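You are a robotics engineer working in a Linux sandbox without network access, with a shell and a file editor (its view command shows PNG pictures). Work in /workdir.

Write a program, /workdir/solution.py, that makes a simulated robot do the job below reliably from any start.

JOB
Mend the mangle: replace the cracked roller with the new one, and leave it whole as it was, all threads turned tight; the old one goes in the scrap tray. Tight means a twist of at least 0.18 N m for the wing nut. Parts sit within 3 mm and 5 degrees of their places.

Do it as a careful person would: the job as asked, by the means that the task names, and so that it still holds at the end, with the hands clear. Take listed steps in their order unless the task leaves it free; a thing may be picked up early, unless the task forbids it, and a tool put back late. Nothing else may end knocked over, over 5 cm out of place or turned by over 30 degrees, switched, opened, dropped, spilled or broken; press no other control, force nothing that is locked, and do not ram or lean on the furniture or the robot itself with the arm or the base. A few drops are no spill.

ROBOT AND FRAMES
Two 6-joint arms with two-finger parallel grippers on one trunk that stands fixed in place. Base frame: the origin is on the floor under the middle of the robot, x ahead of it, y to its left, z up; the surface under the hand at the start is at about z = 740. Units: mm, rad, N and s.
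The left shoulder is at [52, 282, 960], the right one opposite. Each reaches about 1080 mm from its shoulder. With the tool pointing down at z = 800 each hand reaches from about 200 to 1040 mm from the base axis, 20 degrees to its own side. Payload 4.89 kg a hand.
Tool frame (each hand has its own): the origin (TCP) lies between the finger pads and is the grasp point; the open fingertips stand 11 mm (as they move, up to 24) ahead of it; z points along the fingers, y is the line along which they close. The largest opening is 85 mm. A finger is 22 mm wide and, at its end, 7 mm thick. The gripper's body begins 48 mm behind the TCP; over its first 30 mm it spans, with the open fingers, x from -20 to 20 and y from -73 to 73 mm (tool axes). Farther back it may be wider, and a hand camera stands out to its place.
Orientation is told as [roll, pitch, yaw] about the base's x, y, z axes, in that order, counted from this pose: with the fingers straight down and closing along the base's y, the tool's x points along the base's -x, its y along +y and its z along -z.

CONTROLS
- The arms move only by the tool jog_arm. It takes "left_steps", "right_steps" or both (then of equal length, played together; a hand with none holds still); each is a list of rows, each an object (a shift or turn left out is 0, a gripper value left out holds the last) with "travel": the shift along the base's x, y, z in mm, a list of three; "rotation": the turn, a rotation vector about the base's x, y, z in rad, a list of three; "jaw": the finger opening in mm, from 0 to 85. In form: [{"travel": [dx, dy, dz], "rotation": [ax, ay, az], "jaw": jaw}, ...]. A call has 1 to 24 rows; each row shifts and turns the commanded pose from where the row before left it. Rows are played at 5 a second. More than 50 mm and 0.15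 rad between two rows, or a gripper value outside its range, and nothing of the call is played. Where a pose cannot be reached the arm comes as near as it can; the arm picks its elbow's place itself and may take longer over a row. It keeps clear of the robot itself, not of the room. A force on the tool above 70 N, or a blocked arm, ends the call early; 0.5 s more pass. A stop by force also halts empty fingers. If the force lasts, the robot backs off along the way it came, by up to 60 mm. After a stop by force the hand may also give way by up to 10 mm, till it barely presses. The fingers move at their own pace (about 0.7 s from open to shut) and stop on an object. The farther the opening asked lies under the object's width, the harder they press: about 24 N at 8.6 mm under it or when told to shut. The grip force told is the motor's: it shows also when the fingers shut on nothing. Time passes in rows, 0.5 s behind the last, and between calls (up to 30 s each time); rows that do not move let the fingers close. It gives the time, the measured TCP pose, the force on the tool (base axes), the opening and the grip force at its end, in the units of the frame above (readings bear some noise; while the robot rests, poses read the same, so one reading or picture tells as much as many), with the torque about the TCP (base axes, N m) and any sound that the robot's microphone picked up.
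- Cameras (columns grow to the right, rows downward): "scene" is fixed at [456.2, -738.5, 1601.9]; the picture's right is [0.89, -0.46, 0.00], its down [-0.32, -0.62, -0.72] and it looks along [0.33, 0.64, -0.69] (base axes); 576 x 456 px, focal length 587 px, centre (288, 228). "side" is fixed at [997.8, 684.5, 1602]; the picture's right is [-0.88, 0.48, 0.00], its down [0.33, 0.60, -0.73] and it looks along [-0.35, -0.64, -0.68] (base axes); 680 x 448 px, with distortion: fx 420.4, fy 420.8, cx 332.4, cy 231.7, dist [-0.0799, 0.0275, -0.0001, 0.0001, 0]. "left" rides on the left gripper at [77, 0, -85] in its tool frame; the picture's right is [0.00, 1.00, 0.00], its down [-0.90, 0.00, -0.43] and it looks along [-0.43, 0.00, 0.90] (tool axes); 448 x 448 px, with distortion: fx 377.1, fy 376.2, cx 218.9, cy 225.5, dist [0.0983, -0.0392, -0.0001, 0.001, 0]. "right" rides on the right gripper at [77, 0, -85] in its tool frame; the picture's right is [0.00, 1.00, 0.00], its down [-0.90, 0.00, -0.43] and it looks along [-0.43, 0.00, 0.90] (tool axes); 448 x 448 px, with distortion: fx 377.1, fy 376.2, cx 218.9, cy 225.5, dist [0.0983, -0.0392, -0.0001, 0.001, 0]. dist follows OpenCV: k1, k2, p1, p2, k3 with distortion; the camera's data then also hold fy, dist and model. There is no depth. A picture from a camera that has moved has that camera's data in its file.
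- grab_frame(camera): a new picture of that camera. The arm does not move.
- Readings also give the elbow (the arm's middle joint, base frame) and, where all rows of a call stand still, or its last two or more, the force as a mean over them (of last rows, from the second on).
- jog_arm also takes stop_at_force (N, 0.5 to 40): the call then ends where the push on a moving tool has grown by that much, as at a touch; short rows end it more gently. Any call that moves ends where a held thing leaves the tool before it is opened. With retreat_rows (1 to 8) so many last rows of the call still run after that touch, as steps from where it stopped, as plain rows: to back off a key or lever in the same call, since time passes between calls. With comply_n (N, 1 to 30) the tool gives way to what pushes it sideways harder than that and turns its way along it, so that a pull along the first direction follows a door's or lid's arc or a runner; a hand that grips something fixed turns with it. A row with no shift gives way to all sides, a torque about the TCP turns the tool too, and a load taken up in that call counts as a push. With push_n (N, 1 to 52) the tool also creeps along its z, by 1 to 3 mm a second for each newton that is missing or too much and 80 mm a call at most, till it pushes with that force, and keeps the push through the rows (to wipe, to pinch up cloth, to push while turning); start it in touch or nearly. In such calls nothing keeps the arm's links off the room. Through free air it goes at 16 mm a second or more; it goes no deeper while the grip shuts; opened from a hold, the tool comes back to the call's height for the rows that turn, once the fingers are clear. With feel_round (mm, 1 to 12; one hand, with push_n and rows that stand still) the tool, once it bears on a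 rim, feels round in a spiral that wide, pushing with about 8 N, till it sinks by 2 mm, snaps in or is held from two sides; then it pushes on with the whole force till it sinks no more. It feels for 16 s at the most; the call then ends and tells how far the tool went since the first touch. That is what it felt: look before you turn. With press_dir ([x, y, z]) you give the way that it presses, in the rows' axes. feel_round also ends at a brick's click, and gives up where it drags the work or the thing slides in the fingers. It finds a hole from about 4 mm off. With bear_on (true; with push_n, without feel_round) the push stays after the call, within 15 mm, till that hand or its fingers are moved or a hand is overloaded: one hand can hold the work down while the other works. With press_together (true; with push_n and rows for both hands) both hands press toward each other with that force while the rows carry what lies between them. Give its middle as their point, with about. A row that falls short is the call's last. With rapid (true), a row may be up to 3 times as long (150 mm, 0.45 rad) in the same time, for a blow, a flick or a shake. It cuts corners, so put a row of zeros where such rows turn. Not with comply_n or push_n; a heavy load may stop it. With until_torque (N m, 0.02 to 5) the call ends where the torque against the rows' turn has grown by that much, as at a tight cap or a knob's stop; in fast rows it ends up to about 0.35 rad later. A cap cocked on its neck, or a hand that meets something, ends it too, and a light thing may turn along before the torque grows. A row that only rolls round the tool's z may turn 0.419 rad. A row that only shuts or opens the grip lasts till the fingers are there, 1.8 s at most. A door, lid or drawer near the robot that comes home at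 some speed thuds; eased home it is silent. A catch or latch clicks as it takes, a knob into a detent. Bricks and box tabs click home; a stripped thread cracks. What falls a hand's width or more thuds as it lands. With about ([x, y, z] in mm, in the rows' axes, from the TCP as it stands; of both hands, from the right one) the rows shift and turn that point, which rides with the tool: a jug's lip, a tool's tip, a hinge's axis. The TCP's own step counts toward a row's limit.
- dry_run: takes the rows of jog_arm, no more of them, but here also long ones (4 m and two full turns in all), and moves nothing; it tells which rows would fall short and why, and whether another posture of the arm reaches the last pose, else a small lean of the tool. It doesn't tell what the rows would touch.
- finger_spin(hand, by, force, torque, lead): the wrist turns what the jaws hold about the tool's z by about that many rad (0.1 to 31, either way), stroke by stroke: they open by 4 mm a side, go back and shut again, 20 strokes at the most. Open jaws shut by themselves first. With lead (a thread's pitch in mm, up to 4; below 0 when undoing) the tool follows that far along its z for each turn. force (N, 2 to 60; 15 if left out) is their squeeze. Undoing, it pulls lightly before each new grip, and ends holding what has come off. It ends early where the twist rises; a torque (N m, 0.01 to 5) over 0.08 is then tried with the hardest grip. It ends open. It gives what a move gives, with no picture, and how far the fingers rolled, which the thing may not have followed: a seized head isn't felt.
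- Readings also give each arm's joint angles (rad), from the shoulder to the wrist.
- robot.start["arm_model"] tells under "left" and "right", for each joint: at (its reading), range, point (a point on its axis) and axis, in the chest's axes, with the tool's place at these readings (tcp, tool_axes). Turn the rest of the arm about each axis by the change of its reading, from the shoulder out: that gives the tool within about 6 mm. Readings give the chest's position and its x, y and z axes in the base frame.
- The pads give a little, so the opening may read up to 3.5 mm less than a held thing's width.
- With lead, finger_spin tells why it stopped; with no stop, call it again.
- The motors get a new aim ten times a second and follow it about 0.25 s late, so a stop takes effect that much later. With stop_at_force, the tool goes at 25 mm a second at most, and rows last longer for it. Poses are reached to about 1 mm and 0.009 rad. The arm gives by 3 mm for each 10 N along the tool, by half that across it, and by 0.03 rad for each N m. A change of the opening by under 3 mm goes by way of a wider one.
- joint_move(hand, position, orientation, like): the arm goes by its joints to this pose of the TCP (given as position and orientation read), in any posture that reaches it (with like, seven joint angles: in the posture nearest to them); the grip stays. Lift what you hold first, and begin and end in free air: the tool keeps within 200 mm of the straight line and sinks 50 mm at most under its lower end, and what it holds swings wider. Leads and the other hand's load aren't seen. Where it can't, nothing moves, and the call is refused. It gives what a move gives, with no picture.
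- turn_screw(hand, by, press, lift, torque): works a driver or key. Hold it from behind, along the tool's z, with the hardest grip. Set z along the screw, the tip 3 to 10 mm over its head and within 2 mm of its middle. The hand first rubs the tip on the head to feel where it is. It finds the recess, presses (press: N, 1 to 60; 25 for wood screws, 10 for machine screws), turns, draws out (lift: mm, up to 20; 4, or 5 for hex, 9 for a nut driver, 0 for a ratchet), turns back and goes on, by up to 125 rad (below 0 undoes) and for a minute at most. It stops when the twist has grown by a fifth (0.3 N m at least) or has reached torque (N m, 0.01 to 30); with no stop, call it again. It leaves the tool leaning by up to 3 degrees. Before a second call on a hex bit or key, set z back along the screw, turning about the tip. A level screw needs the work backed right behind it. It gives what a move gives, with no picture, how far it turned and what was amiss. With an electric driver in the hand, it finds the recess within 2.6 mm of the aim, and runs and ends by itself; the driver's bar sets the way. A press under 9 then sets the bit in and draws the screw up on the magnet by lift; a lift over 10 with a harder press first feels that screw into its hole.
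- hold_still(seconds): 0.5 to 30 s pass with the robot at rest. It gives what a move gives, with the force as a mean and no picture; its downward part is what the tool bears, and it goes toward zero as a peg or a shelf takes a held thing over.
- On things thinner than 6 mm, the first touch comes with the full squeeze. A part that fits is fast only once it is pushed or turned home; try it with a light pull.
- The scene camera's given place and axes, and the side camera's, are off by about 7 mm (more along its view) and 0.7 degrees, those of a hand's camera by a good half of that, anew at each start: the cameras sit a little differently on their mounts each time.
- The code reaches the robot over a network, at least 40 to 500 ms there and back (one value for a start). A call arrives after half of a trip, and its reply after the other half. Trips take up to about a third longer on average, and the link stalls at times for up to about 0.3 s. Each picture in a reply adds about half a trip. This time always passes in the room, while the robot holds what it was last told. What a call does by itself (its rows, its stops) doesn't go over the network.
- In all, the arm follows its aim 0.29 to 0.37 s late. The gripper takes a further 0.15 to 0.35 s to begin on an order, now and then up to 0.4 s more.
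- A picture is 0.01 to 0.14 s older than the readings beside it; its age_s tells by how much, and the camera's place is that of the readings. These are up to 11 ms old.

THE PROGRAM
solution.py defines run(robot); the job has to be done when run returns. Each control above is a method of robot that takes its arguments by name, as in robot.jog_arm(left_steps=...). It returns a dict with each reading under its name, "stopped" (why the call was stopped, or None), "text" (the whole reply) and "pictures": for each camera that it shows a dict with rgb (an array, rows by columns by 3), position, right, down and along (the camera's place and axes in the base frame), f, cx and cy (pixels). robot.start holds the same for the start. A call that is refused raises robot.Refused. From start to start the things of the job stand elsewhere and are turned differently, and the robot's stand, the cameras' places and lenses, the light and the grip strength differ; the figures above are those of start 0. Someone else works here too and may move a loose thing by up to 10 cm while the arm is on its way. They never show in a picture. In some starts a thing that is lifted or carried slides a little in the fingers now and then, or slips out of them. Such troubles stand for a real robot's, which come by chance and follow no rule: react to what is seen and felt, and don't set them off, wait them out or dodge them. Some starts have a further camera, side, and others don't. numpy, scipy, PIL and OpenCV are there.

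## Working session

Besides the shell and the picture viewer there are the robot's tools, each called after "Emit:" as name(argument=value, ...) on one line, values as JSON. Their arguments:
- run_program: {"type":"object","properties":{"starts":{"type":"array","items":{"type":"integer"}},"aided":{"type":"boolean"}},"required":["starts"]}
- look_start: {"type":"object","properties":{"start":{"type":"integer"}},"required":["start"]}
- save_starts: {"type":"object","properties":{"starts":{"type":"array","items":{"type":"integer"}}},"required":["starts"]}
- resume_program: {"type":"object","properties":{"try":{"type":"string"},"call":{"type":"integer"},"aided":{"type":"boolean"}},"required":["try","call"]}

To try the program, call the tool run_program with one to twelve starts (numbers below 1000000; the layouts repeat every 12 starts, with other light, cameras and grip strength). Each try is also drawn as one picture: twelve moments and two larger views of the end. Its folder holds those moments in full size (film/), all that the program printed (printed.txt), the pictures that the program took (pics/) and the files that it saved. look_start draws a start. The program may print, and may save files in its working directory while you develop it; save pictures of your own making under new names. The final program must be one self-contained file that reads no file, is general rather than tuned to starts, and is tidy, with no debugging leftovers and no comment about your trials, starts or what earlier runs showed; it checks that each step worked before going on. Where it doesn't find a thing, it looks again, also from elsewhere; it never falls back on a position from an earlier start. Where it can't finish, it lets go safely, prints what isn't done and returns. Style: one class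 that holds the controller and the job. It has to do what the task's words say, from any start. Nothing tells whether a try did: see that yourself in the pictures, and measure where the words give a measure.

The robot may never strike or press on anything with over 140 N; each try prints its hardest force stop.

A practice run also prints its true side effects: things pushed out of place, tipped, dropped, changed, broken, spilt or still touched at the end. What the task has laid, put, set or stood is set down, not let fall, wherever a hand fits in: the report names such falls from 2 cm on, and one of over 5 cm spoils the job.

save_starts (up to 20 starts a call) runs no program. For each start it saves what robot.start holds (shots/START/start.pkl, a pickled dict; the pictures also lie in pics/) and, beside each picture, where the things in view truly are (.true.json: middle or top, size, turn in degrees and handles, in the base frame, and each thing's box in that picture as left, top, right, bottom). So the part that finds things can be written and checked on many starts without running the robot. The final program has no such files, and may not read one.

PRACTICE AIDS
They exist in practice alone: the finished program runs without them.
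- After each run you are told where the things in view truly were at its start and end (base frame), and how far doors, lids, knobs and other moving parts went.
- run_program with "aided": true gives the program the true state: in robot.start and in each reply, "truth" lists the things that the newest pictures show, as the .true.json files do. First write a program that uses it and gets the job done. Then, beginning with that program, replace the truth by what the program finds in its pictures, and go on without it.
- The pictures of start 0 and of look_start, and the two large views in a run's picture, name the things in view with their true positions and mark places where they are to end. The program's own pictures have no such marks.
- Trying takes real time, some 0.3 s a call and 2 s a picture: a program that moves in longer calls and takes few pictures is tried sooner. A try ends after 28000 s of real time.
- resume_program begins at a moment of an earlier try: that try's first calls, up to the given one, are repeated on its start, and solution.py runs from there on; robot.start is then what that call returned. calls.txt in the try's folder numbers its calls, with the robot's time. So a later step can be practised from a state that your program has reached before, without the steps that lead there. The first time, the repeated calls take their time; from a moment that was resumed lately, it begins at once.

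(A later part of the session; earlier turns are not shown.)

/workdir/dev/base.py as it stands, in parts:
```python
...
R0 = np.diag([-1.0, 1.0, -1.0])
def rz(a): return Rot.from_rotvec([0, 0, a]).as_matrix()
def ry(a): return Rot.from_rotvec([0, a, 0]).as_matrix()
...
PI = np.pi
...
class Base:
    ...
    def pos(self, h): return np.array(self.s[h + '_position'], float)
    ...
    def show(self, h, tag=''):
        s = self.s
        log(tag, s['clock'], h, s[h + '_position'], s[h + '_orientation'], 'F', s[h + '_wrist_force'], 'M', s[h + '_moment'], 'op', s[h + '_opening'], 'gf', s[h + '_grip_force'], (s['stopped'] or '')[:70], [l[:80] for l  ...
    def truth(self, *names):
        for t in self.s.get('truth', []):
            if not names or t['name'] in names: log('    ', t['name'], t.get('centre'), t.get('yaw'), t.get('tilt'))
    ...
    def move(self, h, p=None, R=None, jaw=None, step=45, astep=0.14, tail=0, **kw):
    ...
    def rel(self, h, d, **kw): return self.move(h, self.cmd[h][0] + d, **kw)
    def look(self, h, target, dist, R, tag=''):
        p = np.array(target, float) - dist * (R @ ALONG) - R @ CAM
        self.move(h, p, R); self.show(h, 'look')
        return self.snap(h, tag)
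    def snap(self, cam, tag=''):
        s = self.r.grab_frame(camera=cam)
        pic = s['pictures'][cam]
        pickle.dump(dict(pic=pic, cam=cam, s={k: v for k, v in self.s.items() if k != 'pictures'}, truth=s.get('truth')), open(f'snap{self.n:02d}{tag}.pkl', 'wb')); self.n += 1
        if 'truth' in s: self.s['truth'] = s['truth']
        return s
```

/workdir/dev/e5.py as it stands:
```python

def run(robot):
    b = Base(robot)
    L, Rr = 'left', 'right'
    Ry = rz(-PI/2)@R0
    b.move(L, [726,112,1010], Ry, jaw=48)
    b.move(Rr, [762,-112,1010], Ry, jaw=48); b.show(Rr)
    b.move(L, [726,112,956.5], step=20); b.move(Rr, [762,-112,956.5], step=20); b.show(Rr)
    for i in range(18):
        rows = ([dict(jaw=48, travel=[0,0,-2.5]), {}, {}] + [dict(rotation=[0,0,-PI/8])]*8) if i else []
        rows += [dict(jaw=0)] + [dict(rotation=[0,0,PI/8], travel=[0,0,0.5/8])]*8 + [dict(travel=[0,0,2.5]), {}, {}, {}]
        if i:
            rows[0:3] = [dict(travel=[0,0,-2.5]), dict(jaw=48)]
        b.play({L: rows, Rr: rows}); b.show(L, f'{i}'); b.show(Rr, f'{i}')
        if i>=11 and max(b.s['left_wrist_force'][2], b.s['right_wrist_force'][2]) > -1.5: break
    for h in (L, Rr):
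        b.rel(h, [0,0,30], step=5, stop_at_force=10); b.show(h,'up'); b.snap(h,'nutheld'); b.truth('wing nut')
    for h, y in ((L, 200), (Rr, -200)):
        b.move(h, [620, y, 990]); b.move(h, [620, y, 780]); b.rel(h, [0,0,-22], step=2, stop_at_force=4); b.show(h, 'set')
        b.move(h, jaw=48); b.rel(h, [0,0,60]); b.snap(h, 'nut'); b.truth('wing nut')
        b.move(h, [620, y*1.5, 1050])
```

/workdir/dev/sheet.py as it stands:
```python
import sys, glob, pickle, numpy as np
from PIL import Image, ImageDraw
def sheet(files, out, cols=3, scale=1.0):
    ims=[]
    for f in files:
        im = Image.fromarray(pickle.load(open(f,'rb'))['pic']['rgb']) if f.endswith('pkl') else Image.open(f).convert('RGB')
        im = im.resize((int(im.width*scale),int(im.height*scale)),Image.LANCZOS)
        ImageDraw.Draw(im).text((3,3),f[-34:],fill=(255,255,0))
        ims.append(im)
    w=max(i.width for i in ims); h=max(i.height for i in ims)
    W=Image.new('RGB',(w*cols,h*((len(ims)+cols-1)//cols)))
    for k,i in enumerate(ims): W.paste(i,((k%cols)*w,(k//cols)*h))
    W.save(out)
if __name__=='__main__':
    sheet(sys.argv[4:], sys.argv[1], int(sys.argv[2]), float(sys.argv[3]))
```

```bash
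cd /workdir; ls runs; grep -v '^look' runs/007*/log.txt | cut -c1-180; ls runs/007*
```

```text
002_start0
003_start0
004_start0
005_start0
005_start1
005_start2
006_start0
007_start0
at top bar 140.9 left [743.5, -0.6, 934.2] [-0.002, 0.003, -1.571] F [-0.2, -0.3, -0.4] M [0.02, 0.02, -0.01] op 75.4 gf 0.1  []
grip 143.0 left [743.5, -0.6, 934.4] [0.0, 0.001, -1.571] F [0.2, -0.3, -1.2] M [0.07, -0.01, -0.02] op 53.9 gf 24.1  []
lift 146.5 left [743.6, -0.7, 974.6] [0.0, 0.001, -1.571] F [-0.3, 0.7, -1.3] M [-0.05, -0.01, 0.02] op 53.9 gf 23.6  []
     top bar [744.0, 0.0, 963.0] -90.0 0
set 153.4 left [479.6, -0.5, 760.3] [0.0, 0.001, -1.571] F [-0.1, 0.2, 0.6] M [0.02, -0.03, -0.04] op 53.9 gf 23.9 stopped in row 8 (left hand): the force on the tool changed by as
     top bar [480.0, 0.0, 748.0] -90.0 0
at leaf spring 175.0 left [744.0, -0.3, 923.2] [0.0, 0.0, -1.571] F [0.4, -0.3, -0.1] M [0.01, 0.02, 0.01] op 50.4 gf 0.0  []
grip 177.3 left [744.0, -0.3, 923.3] [0.0, 0.0, -1.571] F [-0.9, -0.4, -0.4] M [-0.07, -0.01, -0.03] op 22.0 gf 23.9  []
lift 181.7 left [744.0, -0.4, 982.9] [0.0, 0.0, -1.571] F [0.0, -0.3, -2.9] M [0.01, -0.01, -0.01] op 22.0 gf 23.9  []
     leaf spring [744.0, 0.0, 961.0] -90.0 0
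set 188.2 left [570.2, 0.1, 774.8] [0.0, -0.002, -1.571] F [-0.6, -0.5, -0.4] M [-0.16, 0.02, -0.01] op 22.0 gf 24.0 stopped in row 9 (left hand): the force on the tool changed by 
     leaf spring [570.0, 0.0, 753.0] -90.0 0
at bearing block 209.0 left [744.0, 111.7, 896.6] [0.002, 0.005, -0.004] F [-0.1, 0.4, 0.6] M [-0.01, -0.02, -0.06] op 45.8 gf 0.1  []
grip 211.7 left [744.0, 111.6, 896.7] [0.0, 0.005, -0.004] F [0.1, 0.0, -0.9] M [-0.01, 0.02, -0.02] op 29.1 gf 24.1  []
lift 217.4 left [743.3, 111.9, 992.1] [0.002, 0.005, -0.004] F [0.5, 0.3, -1.3] M [-0.03, -0.03, 0.01] op 29.1 gf 24.2  []
     bearing block [743.0, 112.0, 965.0] -90.0 2
     bearing block [744.0, -112.0, 870.0] -90.0 2
set 224.0 left [539.1, 199.3, 786.3] [0.002, 0.005, -0.004] F [-1.1, -0.2, 0.5] M [-0.01, 0.02, 0.01] op 29.1 gf 23.6 stopped in row 8 (left hand): the force on the tool changed by
     bearing block [540.0, 199.0, 759.0] -90.0 0
     bearing block [744.0, -112.0, 870.0] -90.0 2
at bearing block 237.0 right [744.9, -112.8, 897.3] [0.002, 0.0, 0.002] F [0.0, -0.5, -0.2] M [-0.01, 0.02, -0.01] op 45.3 gf 0.0  []
grip 239.1 right [745.0, -112.7, 897.4] [0.004, 0.0, 0.002] F [0.4, 0.9, 0.9] M [0.03, -0.01, 0.03] op 29.1 gf 23.4  []
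lift 244.8 right [744.5, -112.9, 991.7] [0.002, 0.0, 0.002] F [0.2, -0.7, -1.8] M [0.01, 0.02, 0.03] op 29.1 gf 24.1  []
     bearing block [540.0, 199.0, 759.0] -90.0 0
     bearing block [743.0, -113.0, 964.0] -90.0 2
set 251.3 right [540.7, -201.1, 786.9] [0.002, 0.002, 0.002] F [-1.1, 0.2, -0.2] M [0.01, 0.0, 0.0] op 29.1 gf 23.7 stopped in row 8 (right hand): the force on the tool changed by 
     bearing block [540.0, 199.0, 759.0] -90.0 0
     bearing block [540.0, -201.0, 759.0] -90.0 0
at cracked roller 263.8 right [744.1, 0.4, 852.9] [0.006, 0.0, 1.569] F [0.5, 0.0, 0.4] M [0.0, 0.05, 0.0] op 55.6 gf 0.1  []
grip 265.9 right [744.2, 0.4, 853.2] [0.006, -0.002, 1.569] F [0.1, -0.4, 0.0] M [0.3, -0.05, 0.02] op 41.7 gf 23.6  []
lift 273.7 right [743.8, 0.7, 978.0] [0.006, 0.0, 1.569] F [0.2, -1.1, -4.4] M [0.0, 0.0, 0.01] op 41.7 gf 23.7  []
     cracked roller [744.0, 0.0, 967.0] -90.0 5
set 281.0 right [874.7, -309.9, 776.3] [-0.002, 0.0, 1.569] F [0.7, 1.0, -3.1] M [-0.07, 0.0, 0.06] op 41.7 gf 23.4 stopped in row 8 (right hand): the force on the tool changed by 
     cracked roller [874.0, -311.0, 765.0] -90.0 6
calls.txt
film
film.png
log.txt
pics
printed.txt
snap00nonuts.pkl
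snap01nonuts.pkl
snap02nonuts.pkl
snap03grip.pkl
snap04held.pkl
snap05put.pkl
snap06nobar.pkl
snap07nobar.pkl
snap08nobar.pkl
snap09grip.pkl
snap10held.pkl
snap11put.pkl
snap12nospring.pkl
snap13nospring.pkl
snap14nospring.pkl
snap15grip.pkl
snap16held.pkl
snap17put.pkl
snap18grip.pkl
snap19held.pkl
snap20put.pkl
snap21grip.pkl
snap22held.pkl
snap23put.pkl
snap24empty.pkl
snap25empty.pkl
snap26empty.pkl
solution.py
```

```bash
cd /workdir
R=runs/007_start0; python3 dev/sheet.py tmp/a.png 3 1.4 $R/snap0[012678]*.pkl $R/snap1[234]*.pkl;  python3 dev/sheet.py tmp/b.png 3 1.2 $R/snap0[3459]*.pkl $R/snap1[01567]*.pkl $R/snap2[123]*.pkl; python3 dev/sheet.py tmp/c.png 2 2 $R/snap2[56]*.pkl
```

```text
(no output)
```

View /workdir/tmp/a.png

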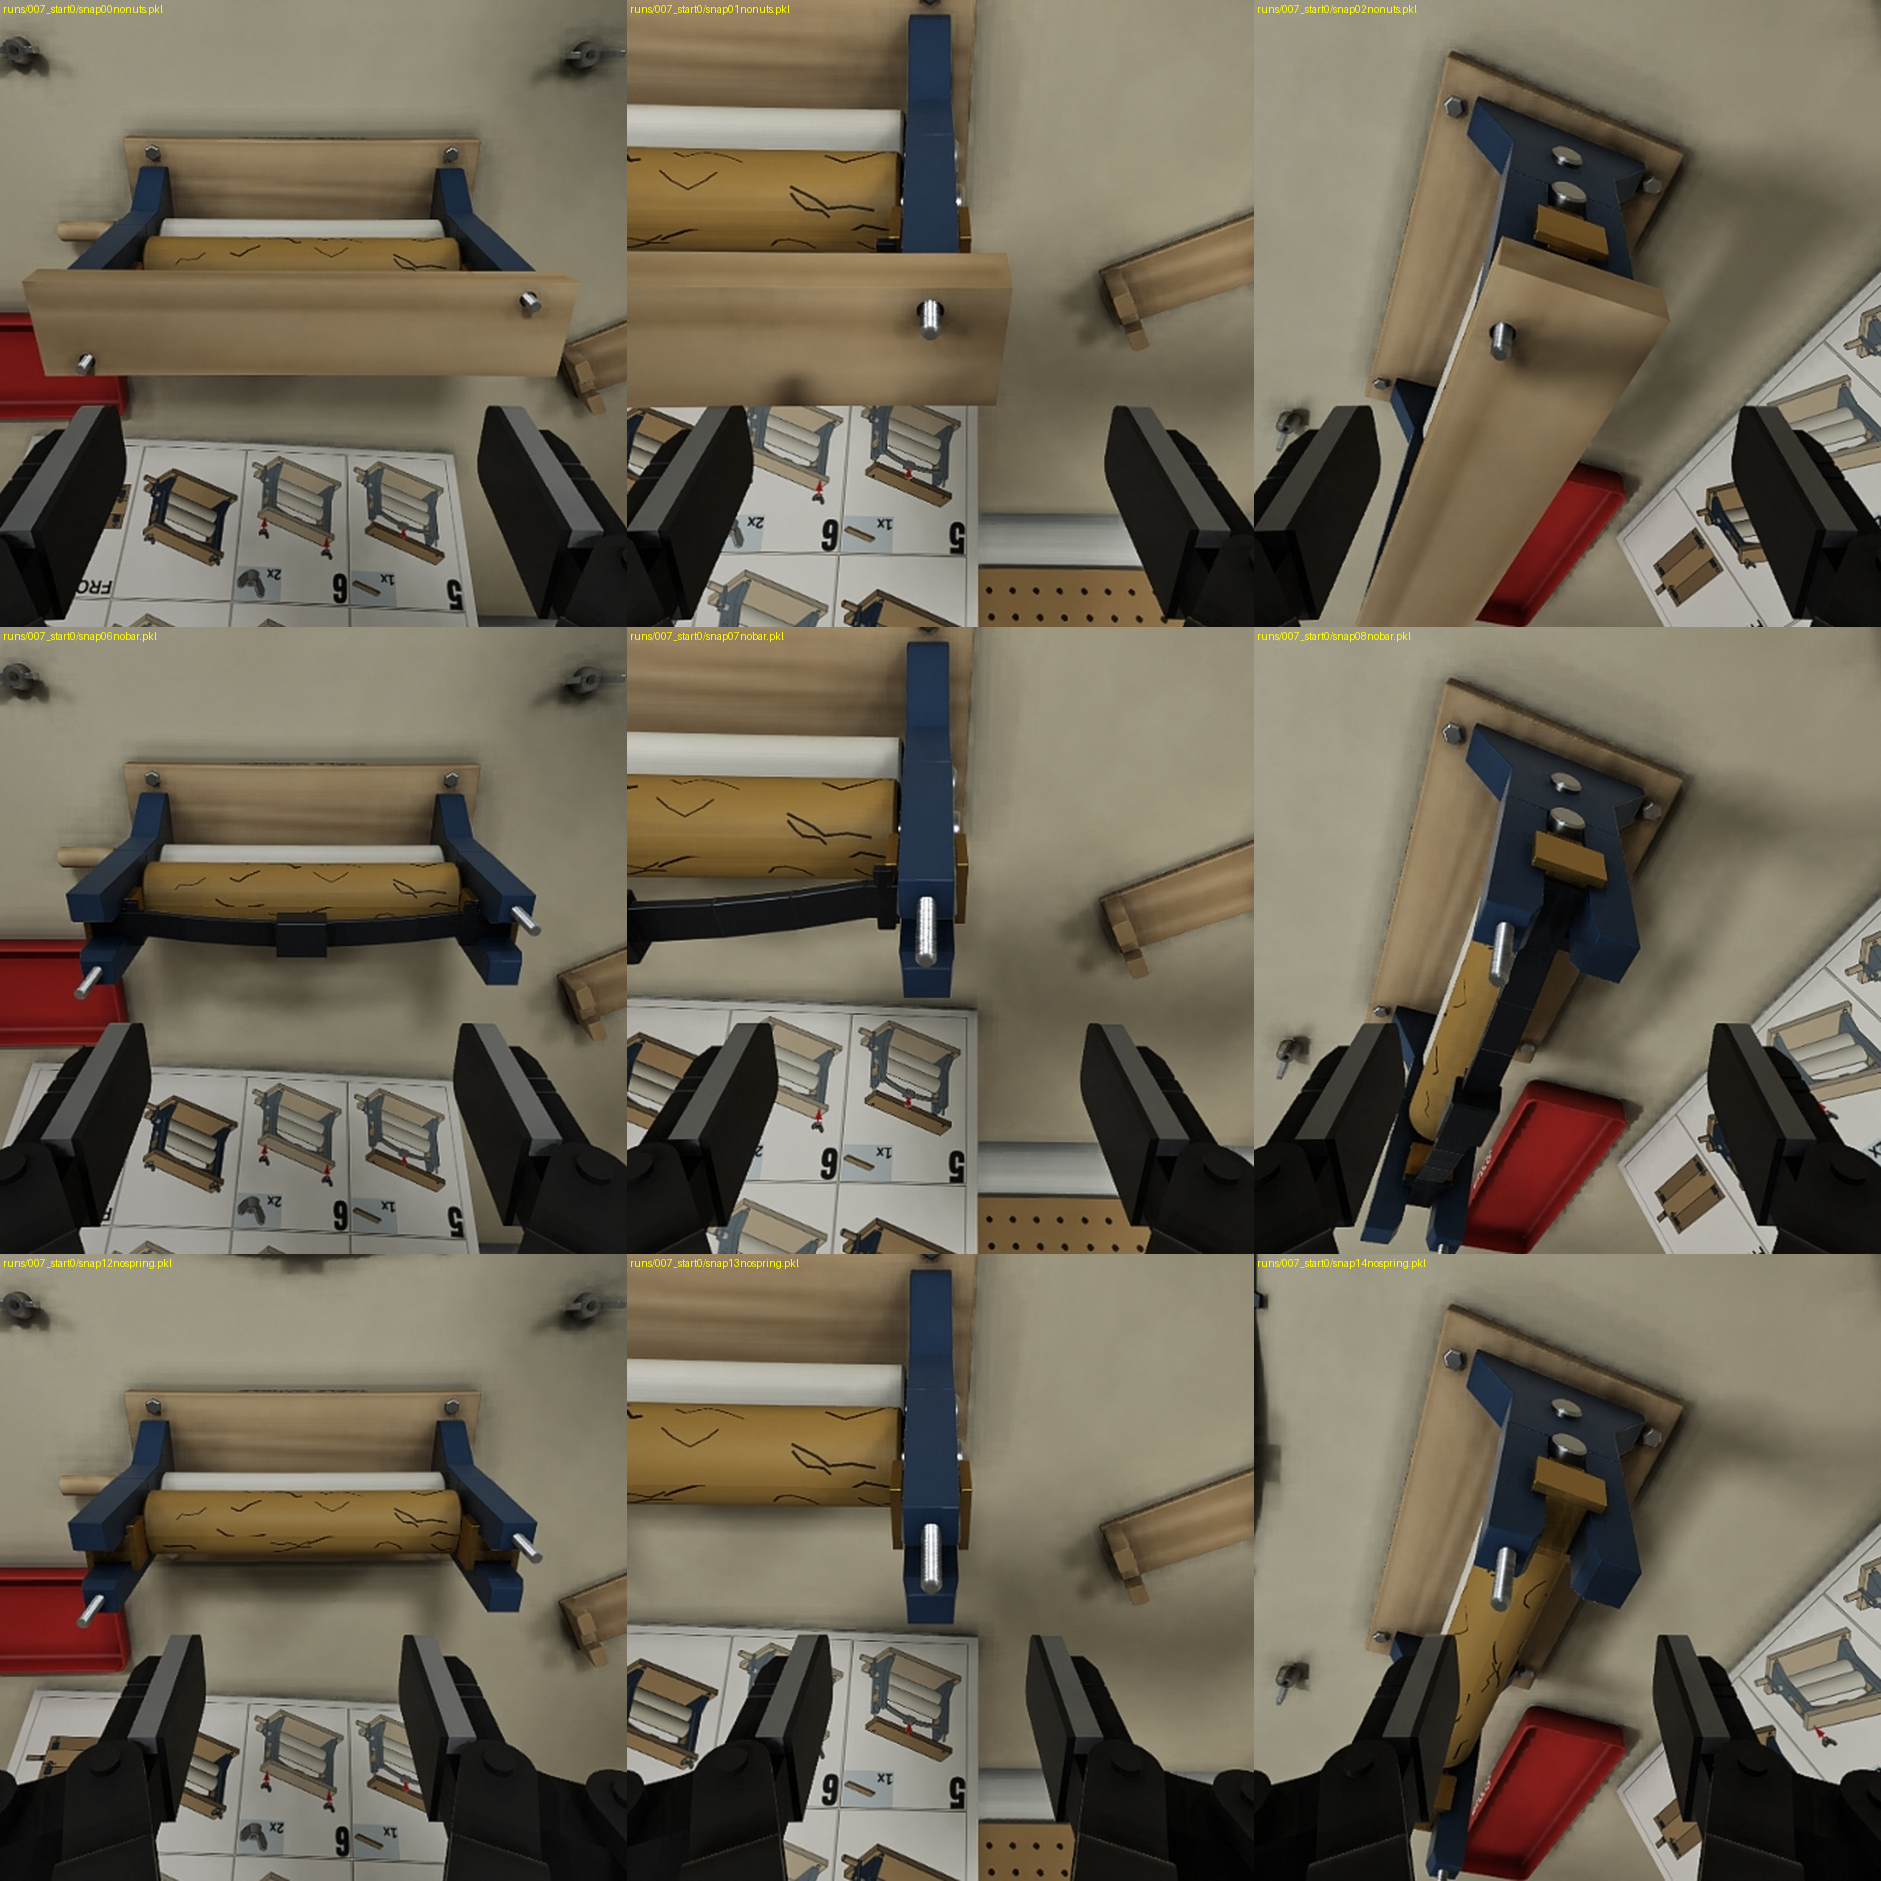

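View /workdir/tmp/b.png

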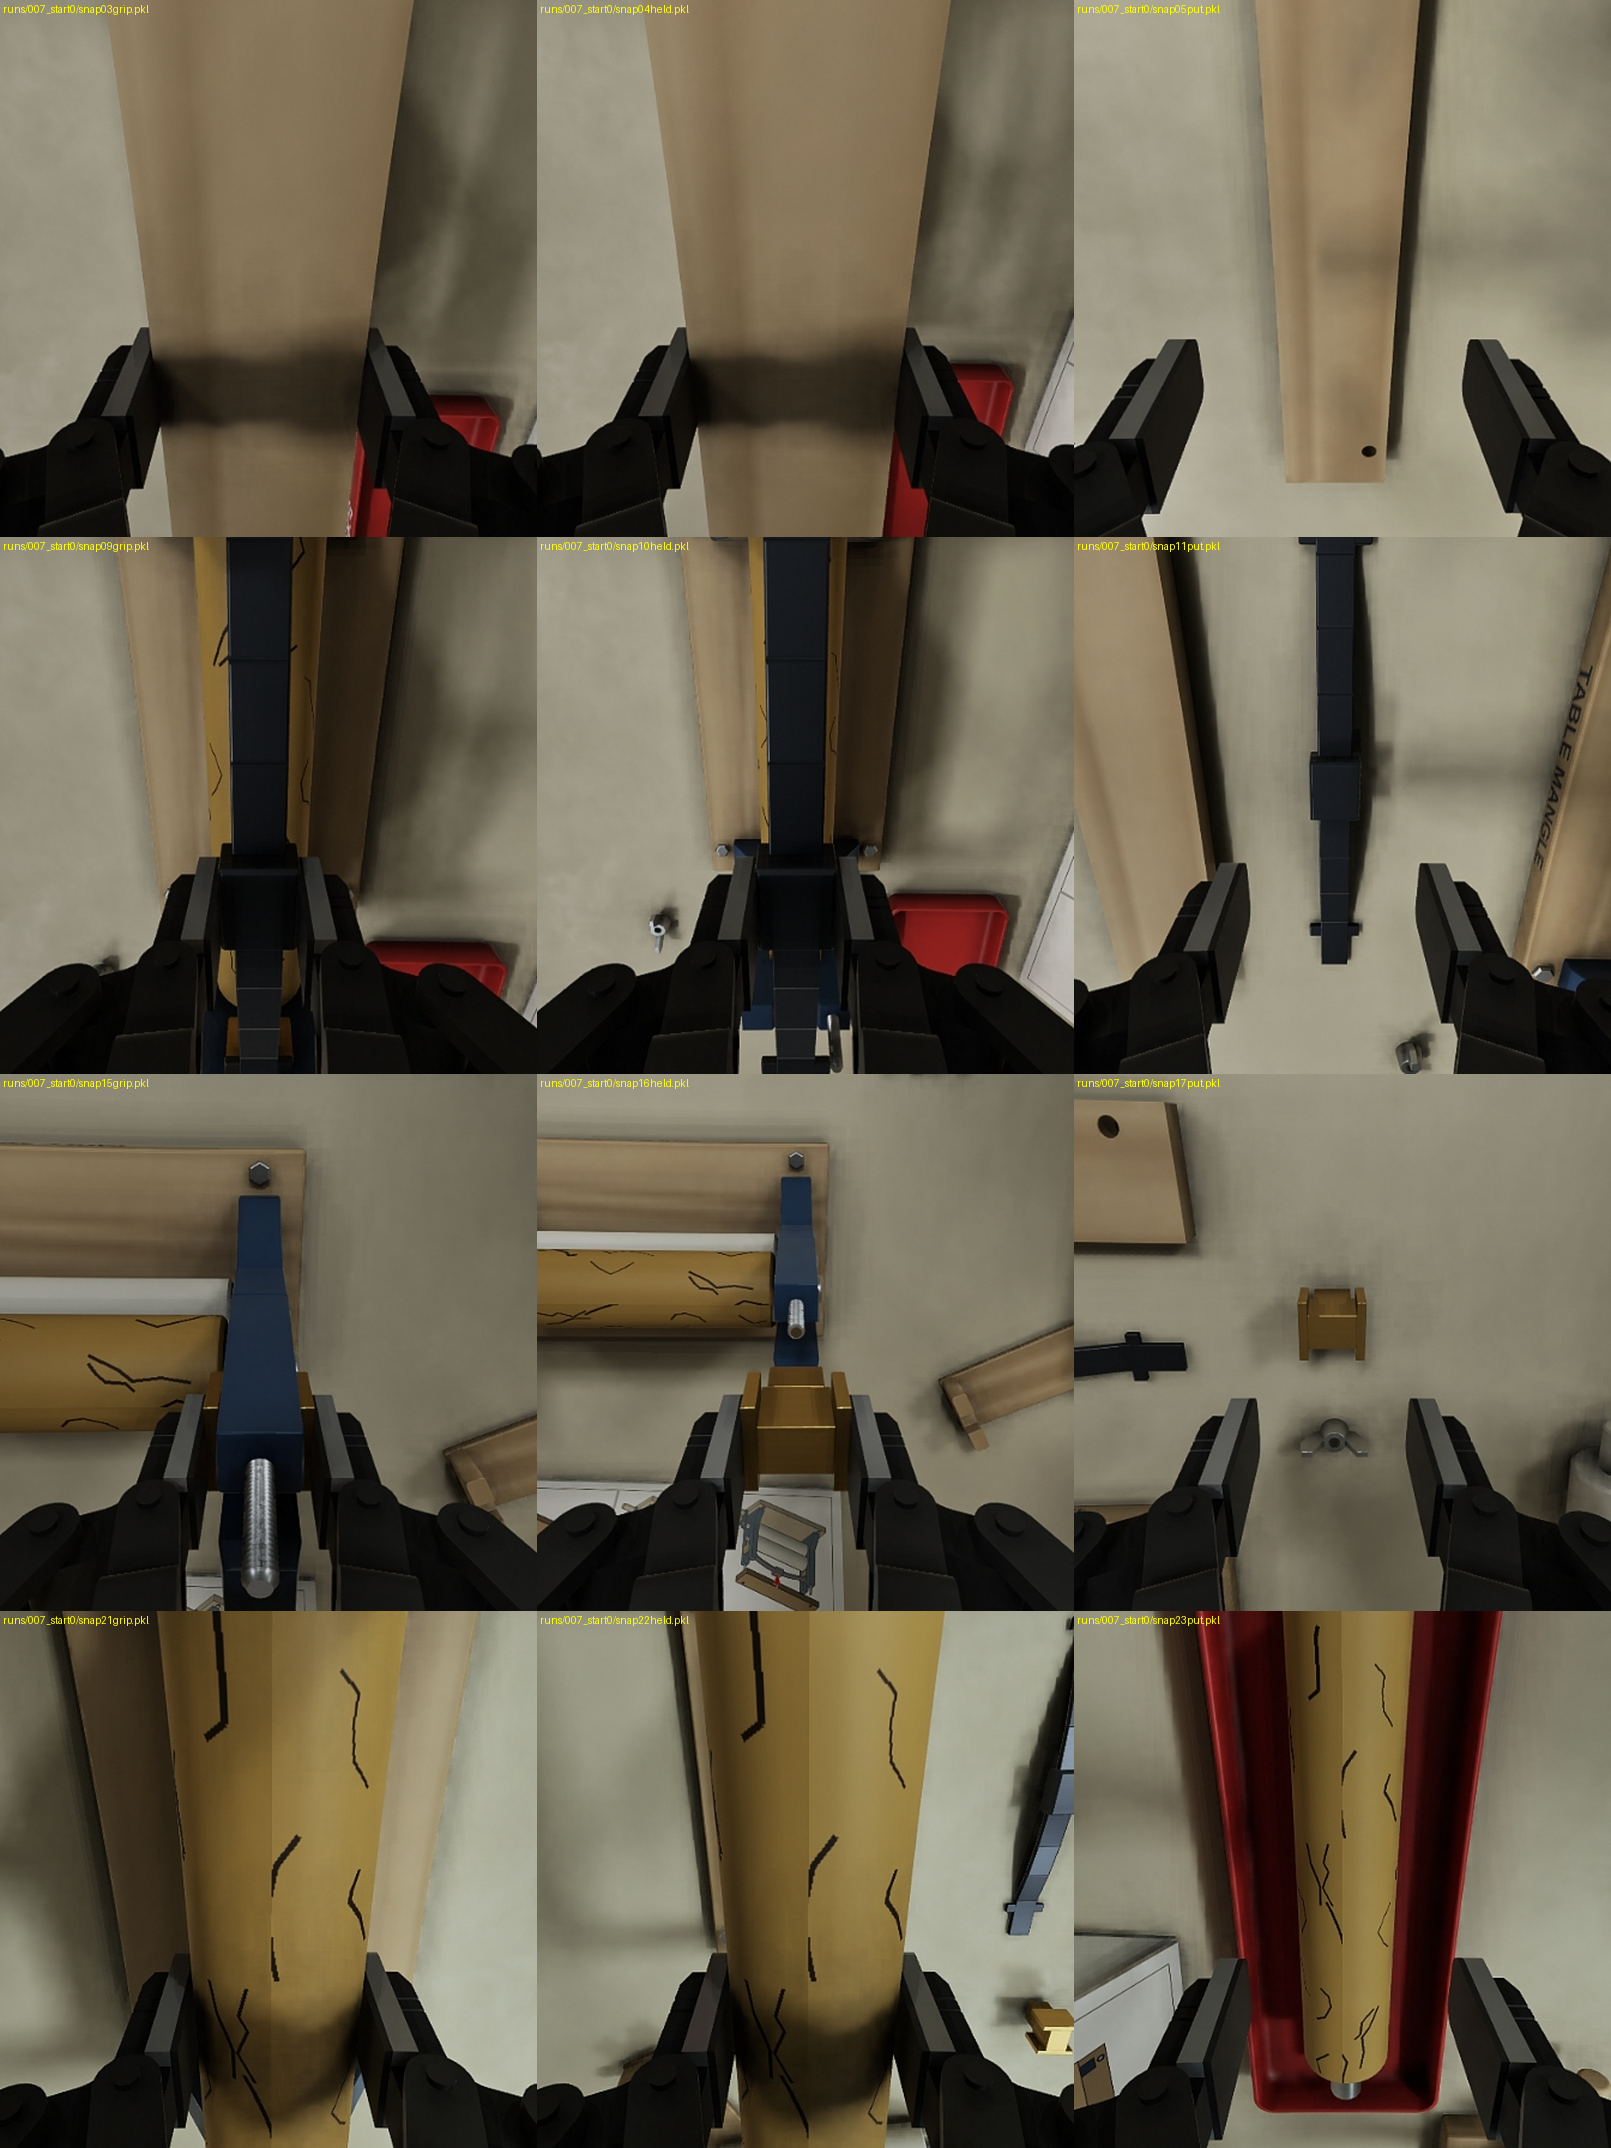

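View /workdir/tmp/c.png

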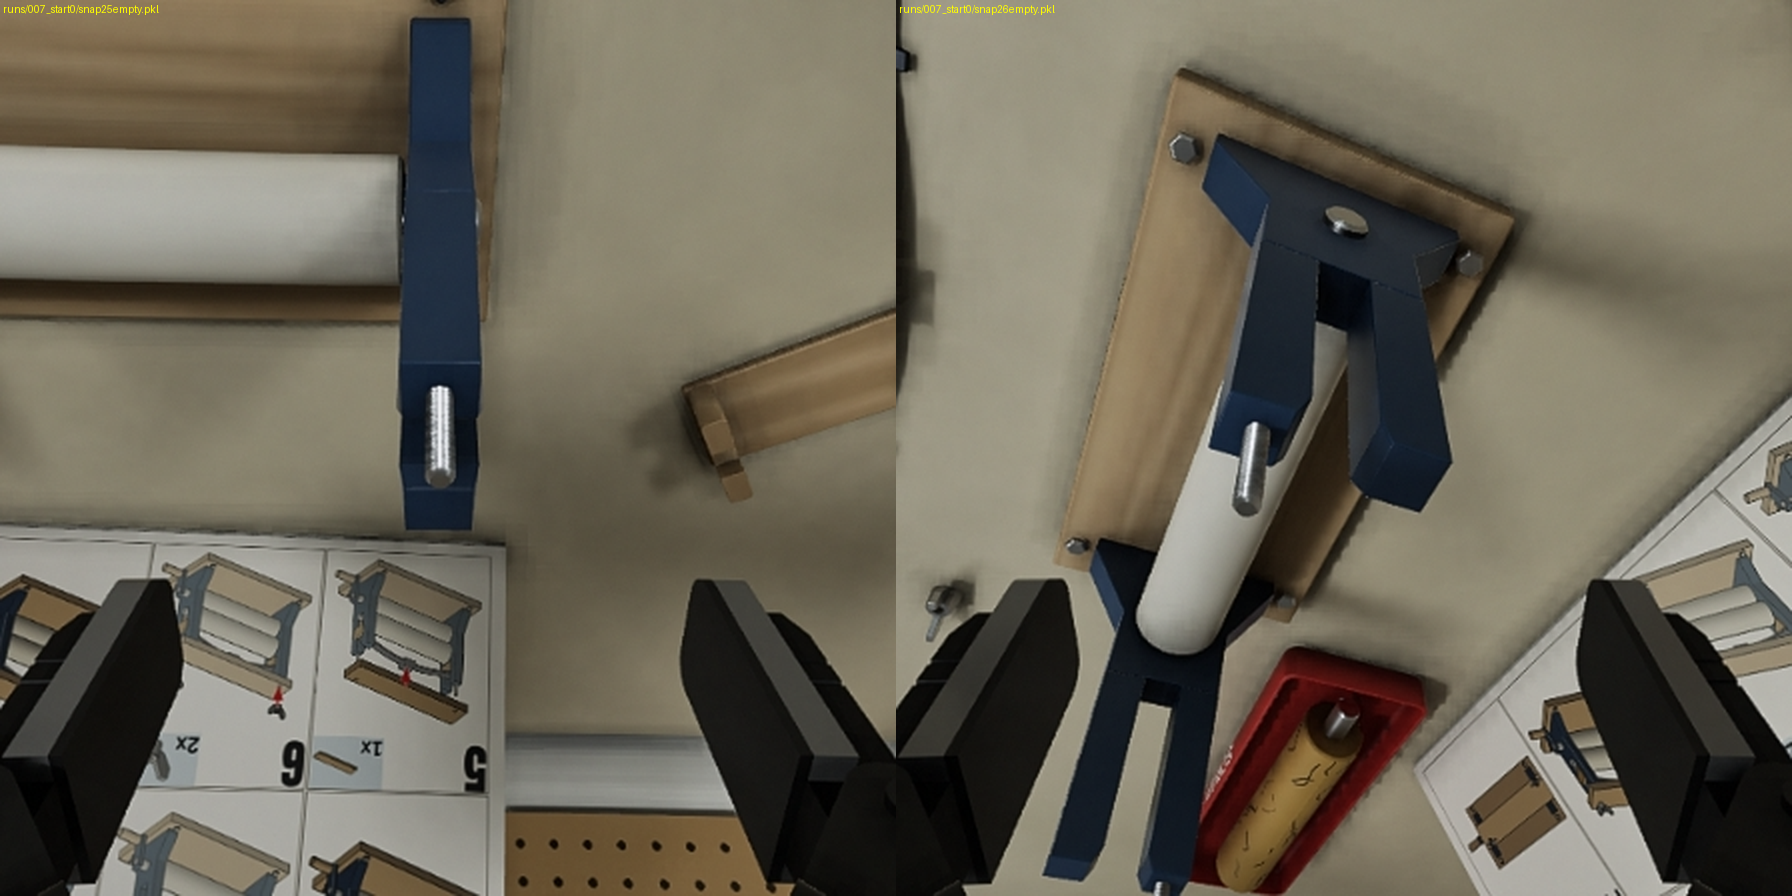

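```bash
cd /workdir; cat > dev/e7.py <<'EOF'

def run(robot):
    b = Base(robot)
    L, Rr = 'left', 'right'
    Ry = rz(-PI/2)@R0
    b.look(L, [744,112,900], 190, rz(-PI/2)@ry(-0.95)@R0, 'empty')
    b.move(L, [620,300,1050], R0)
    b.look(L, [744,112,900], 190, ry(-0.95)@R0, 'empty')
    b.move(L, [560,200,1000], R0)
    for R in (ry(0.44)@R0, ry(-0.45)@R0, rz(-0.8)@ry(-0.45)@R0, rz(-PI/2)@ry(-0.45)@R0):
        b.look(L, [540,199,765], 175, R, 'block')
    for R in (rz(-PI/2)@ry(-0.45)@R0, rz(-0.6)@R0, ry(0.44)@R0):
        b.look(L, [620,201,755], 175, R, 'nut')
    for R in (ry(0.44)@R0, ry(-0.45)@R0):
        b.look(L, [570,60,760], 190, R, 'spring')
    b.look(L, [480,90,756], 170, ry(0.44)@R0, 'bar')
    b.look(L, [530,0,756], 330, R0, 'parts')
    b.look(L, [727,363,765], 300, rz(-PI/2)@R0, 'roller')
    b.look(L, [727,363,765], 300, R0, 'roller')
    def put(h, p, R, op, name, to, R2, up):
        b.move(h, [p[0],p[1],1010], R, jaw=op); b.move(h, [p[0],p[1],p[2]+45]); b.move(h, p, step=5, stop_at_force=6); b.show(h, 'at '+name)
        b.move(h, jaw=0, tail=1); b.show(h, 'grip')
        b.move(h, [p[0],p[1],to[2]+up+20]); b.move(h, [to[0], to[1], to[2]+up+20], R2); b.rel(h,[0,0,-20]); b.show(h, 'over'); b.snap(h, 'over'); b.truth(name)
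        b.rel(h, [0,0,-up-5], step=4, stop_at_force=8); b.show(h, 'set')
        if b.pos(h)[2] > to[2]+3: raise Exception('stuck')
        b.move(h, jaw=op); b.move(h, [to[0], to[1], 1030]); b.snap(h, 'put'); b.truth(name)
    put(L, [727,363,777], rz(np.radians(6))@ry(np.radians(-2))@R0, 60, 'new roller', [744,0,855], Ry, 100)
    put(L, [540,199,786.5], R0, 45, 'bearing block', [744,112,897.5], R0, 70)
    b.move(L, [560,330,1050], R0)
    put(Rr, [540,-201,786.5], R0, 45, 'bearing block', [744,-112,897.5], R0, 70)
    b.move(Rr, [560,-330,1050], R0)
    put(L, [570,0,775], Ry, 45, 'leaf spring', [744,0,924], Ry, 35)
    put(L, [480,0,762], Ry, 75, 'top bar', [744,0,937], Ry, 32)
    for h, p, q in ((L, [620,201], [726,112]), (Rr, [619,-200], [762,-112])):
        b.move(h, p+[1000], R0, jaw=48); b.move(h, p+[800], rz(PI/2)@R0); b.move(h, p+[766], step=5); b.move(h, jaw=0, tail=1); b.show(h, 'nut')
        b.move(h, p+[1000])
    for h, p, q in ((L, [620,201], [726,112]), (Rr, [619,-200], [762,-112])):
        b.move(h, q+[1000]); b.move(h, q+[975]); b.snap(h, 'overnut'); b.truth('wing nut')
        b.rel(h, [0,0,-16], step=1, stop_at_force=4); b.show(h, 'nut on'); b.snap(h, 'onnut'); b.truth('wing nut')
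EOF
cat dev/base.py dev/e7.py > solution.py
```

```text
(no output)
```

Emit:
resume_program(try="007_start0", call=100, aided=true)

```text
start 0: the program crashed; ended at 301 s after 41 calls; force stops 1, the hardest at 114 N; side effects: mg roller is still touched; picture: runs/008_start0/film.png
truly, at the start (base frame, mm): new roller middle [727.0, 363.0, 765.0], turned 6.0 degrees; bearing block middle [744.0, 112.0, 870.0], turned -90.0 degrees; bearing block middle [744.0, -112.0, 870.0], turned -90.0 degrees; leaf spring middle [744.0, 0.0, 902.0], turned -90.0 degrees; top bar middle [744.0, 0.0, 923.0], turned -90.0 degrees; wing nut middle [726.0, 112.0, 942.0], turned -90.0 degrees; wing nut middle [762.0, -112.0, 942.0], turned -90.0 degrees; cracked roller middle [744.0, 0.0, 843.0], turned -90.0 degrees; scrap top [874.0, -310.0, 744.0], turned -90.0 degrees
truly, at the end (base frame, mm): new roller middle [753.0, 44.0, 948.0], turned -88.0 degrees; bearing block middle [540.0, 199.0, 759.0], turned -90.0 degrees; bearing block middle [744.0, -112.0, 870.0], turned -89.0 degrees; leaf spring middle [570.0, 0.0, 753.0], turned -90.0 degrees; top bar middle [480.0, 0.0, 748.0], turned -90.0 degrees; wing nut middle [620.0, 201.0, 751.0], turned -90.0 degrees; wing nut middle [619.0, -200.0, 751.0], turned -88.0 degrees; cracked roller middle [745.0, 0.0, 843.0], turned -90.0 degrees; scrap top [874.0, -310.0, 744.0], turned -90.0 degrees; mangle crank middle [744.0, -9.0, 798.0], turned to 0.0 degrees (shut 0.0, open 360.0); scrap tray middle [874.0, -310.0, 752.0], turned -90.0 degrees; leaflet middle [1067.0, -61.0, 873.0], turned -94.0 degrees; roller rest middle [829.0, 356.0, 757.0], turned -62.0 degrees
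truly, parts that move: mangle crank turns from 0 (shut) to 360 (open) degrees: 0 at the start, 0 to 0 on the way, 0 at the end
Traceback (most recent call last):
  File "solution.py", line 85, in run
    put(L, [727,363,777], rz(np.radians(6))@ry(np.radians(-2))@R0, 60, 'new roller', [744,0,855], Ry, 100)
    ~~~^^^^^^^^^^^^^^^^^^^^^^^^^^^^^^^^^^^^^^^^^^^^^^^^^^^^^^^^^^^^^^^^^^^^^^^^^^^^^^^^^^^^^^^^^^^^^^^^^^^
  File "solution.py", line 83, in put
    if b.pos(h)[2] > to[2]+3: raise Exception('stuck')
                              ^^^^^^^^^^^^^^^^^^^^^^^^
Exception: stuck
```

```bash
cd /workdir; grep -v '^look' runs/008*/log.txt | cut -c1-150; ls runs/008* | tr '\n' ' '
```

```text
at new roller 289.8 left [727.2, 365.7, 777.0] [0.033, -0.049, 0.09] F [-0.5, -0.3, -0.8] M [0.02, 0.0, -0.01] op 59.5 gf 0.0  ['stops so far: 1, the 
grip 292.4 left [727.1, 364.9, 777.6] [0.03, -0.047, 0.091] F [-0.5, -0.3, 2.3] M [-0.07, 0.02, -0.01] op 41.9 gf 23.8  ['stops so far: 1, the hardest
over 298.8 left [752.9, 3.8, 965.2] [0.051, -0.007, -1.545] F [3.0, -2.2, -4.5] M [-0.21, 0.03, 0.19] op 40.9 gf 21.7 stopped in row 1 (left hand): th
     new roller [753.0, 43.0, 950.0] -88.0 16
set 300.7 left [753.5, 6.8, 963.0] [0.056, -0.007, -1.536] F [3.1, 0.2, -4.8] M [-0.08, -0.01, 0.14] op 40.9 gf 21.2 stopped in row 4 (left hand): the
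calls.txt film film.png log.txt pics printed.txt snap00empty.pkl snap01empty.pkl snap02block.pkl snap03block.pkl snap04block.pkl snap05block.pkl snap06nut.pkl snap07nut.pkl snap08nut.pkl snap09spring.pkl snap10spring.pkl snap11bar.pkl snap12parts.pkl snap13roller.pkl snap14roller.pkl snap15over.pkl solution.py 
```

```bash
cd /workdir; tail -1 runs/007_start0/calls.txt; grep '^look' runs/008*/log.txt | cut -c1-70,120-230; R=runs/008_start0;  python3 dev/sheet.py tmp/a.png 4 1.0 $R/snap*.pkl
```

```text
134 301.3 s grab_frame
look 240.5 left [743.7, 185.1, 948.4] [0.005, -0.953, -1.572] F [0.5, ]
look 246.8 left [671.1, 111.7, 949.3] [0.002, -0.948, 0.002] F [-0.3, 
look 251.2 left [573.4, 199.7, 831.8] [0.0, 0.442, 0.0] F [0.1, -0.8, 
look 254.0 left [509.9, 198.6, 833.6] [-0.005, -0.449, 0.002] F [0.2, ]
look 256.5 left [519.4, 220.7, 833.7] [-0.002, -0.447, -0.799] F [-0.1[]
look 259.0 left [540.4, 229.2, 833.5] [0.002, -0.45, -1.573] F [1.2, -
look 260.7 left [619.9, 230.9, 823.4] [-0.002, -0.45, -1.573] F [0.4, ]
look 263.6 left [621.9, 200.0, 830.4] [0.0, 0.002, -0.599] F [-0.2, -0]
look 266.1 left [653.4, 201.0, 823.1] [0.0, 0.438, 0.002] F [-0.1, 0.6
look 268.3 left [625.3, 119.3, 834.8] [-0.068, 0.482, 0.119] F [-1.4, stopped in row 4 (left hand): the force on the tool passed its limit a ['stops so far: 1, the hardest at 114 N'
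look 271.0 left [528.6, 61.2, 835.8] [0.035, -0.466, -0.016] F [-0.3,  ['stops so far: 1, the hardest at 114 N']
look 273.7 left [513.3, 91.9, 816.3] [0.023, 0.424, -0.017] F [0.1, 0.ps so far: 1, the hardest at 114 N']
look 276.0 left [466.8, 1.3, 969.2] [0.03, -0.014, -0.016] F [0.5, 0.4ops so far: 1, the hardest at 114 N']
look 279.7 left [727.9, 418.0, 950.7] [0.027, -0.011, -1.585] F [0.5, 'stops so far: 1, the hardest at 114 N']
look 283.4 left [676.0, 365.5, 950.3] [0.031, -0.018, -0.014] F [-0.5, ['stops so far: 1, the hardest at 114 N']
```

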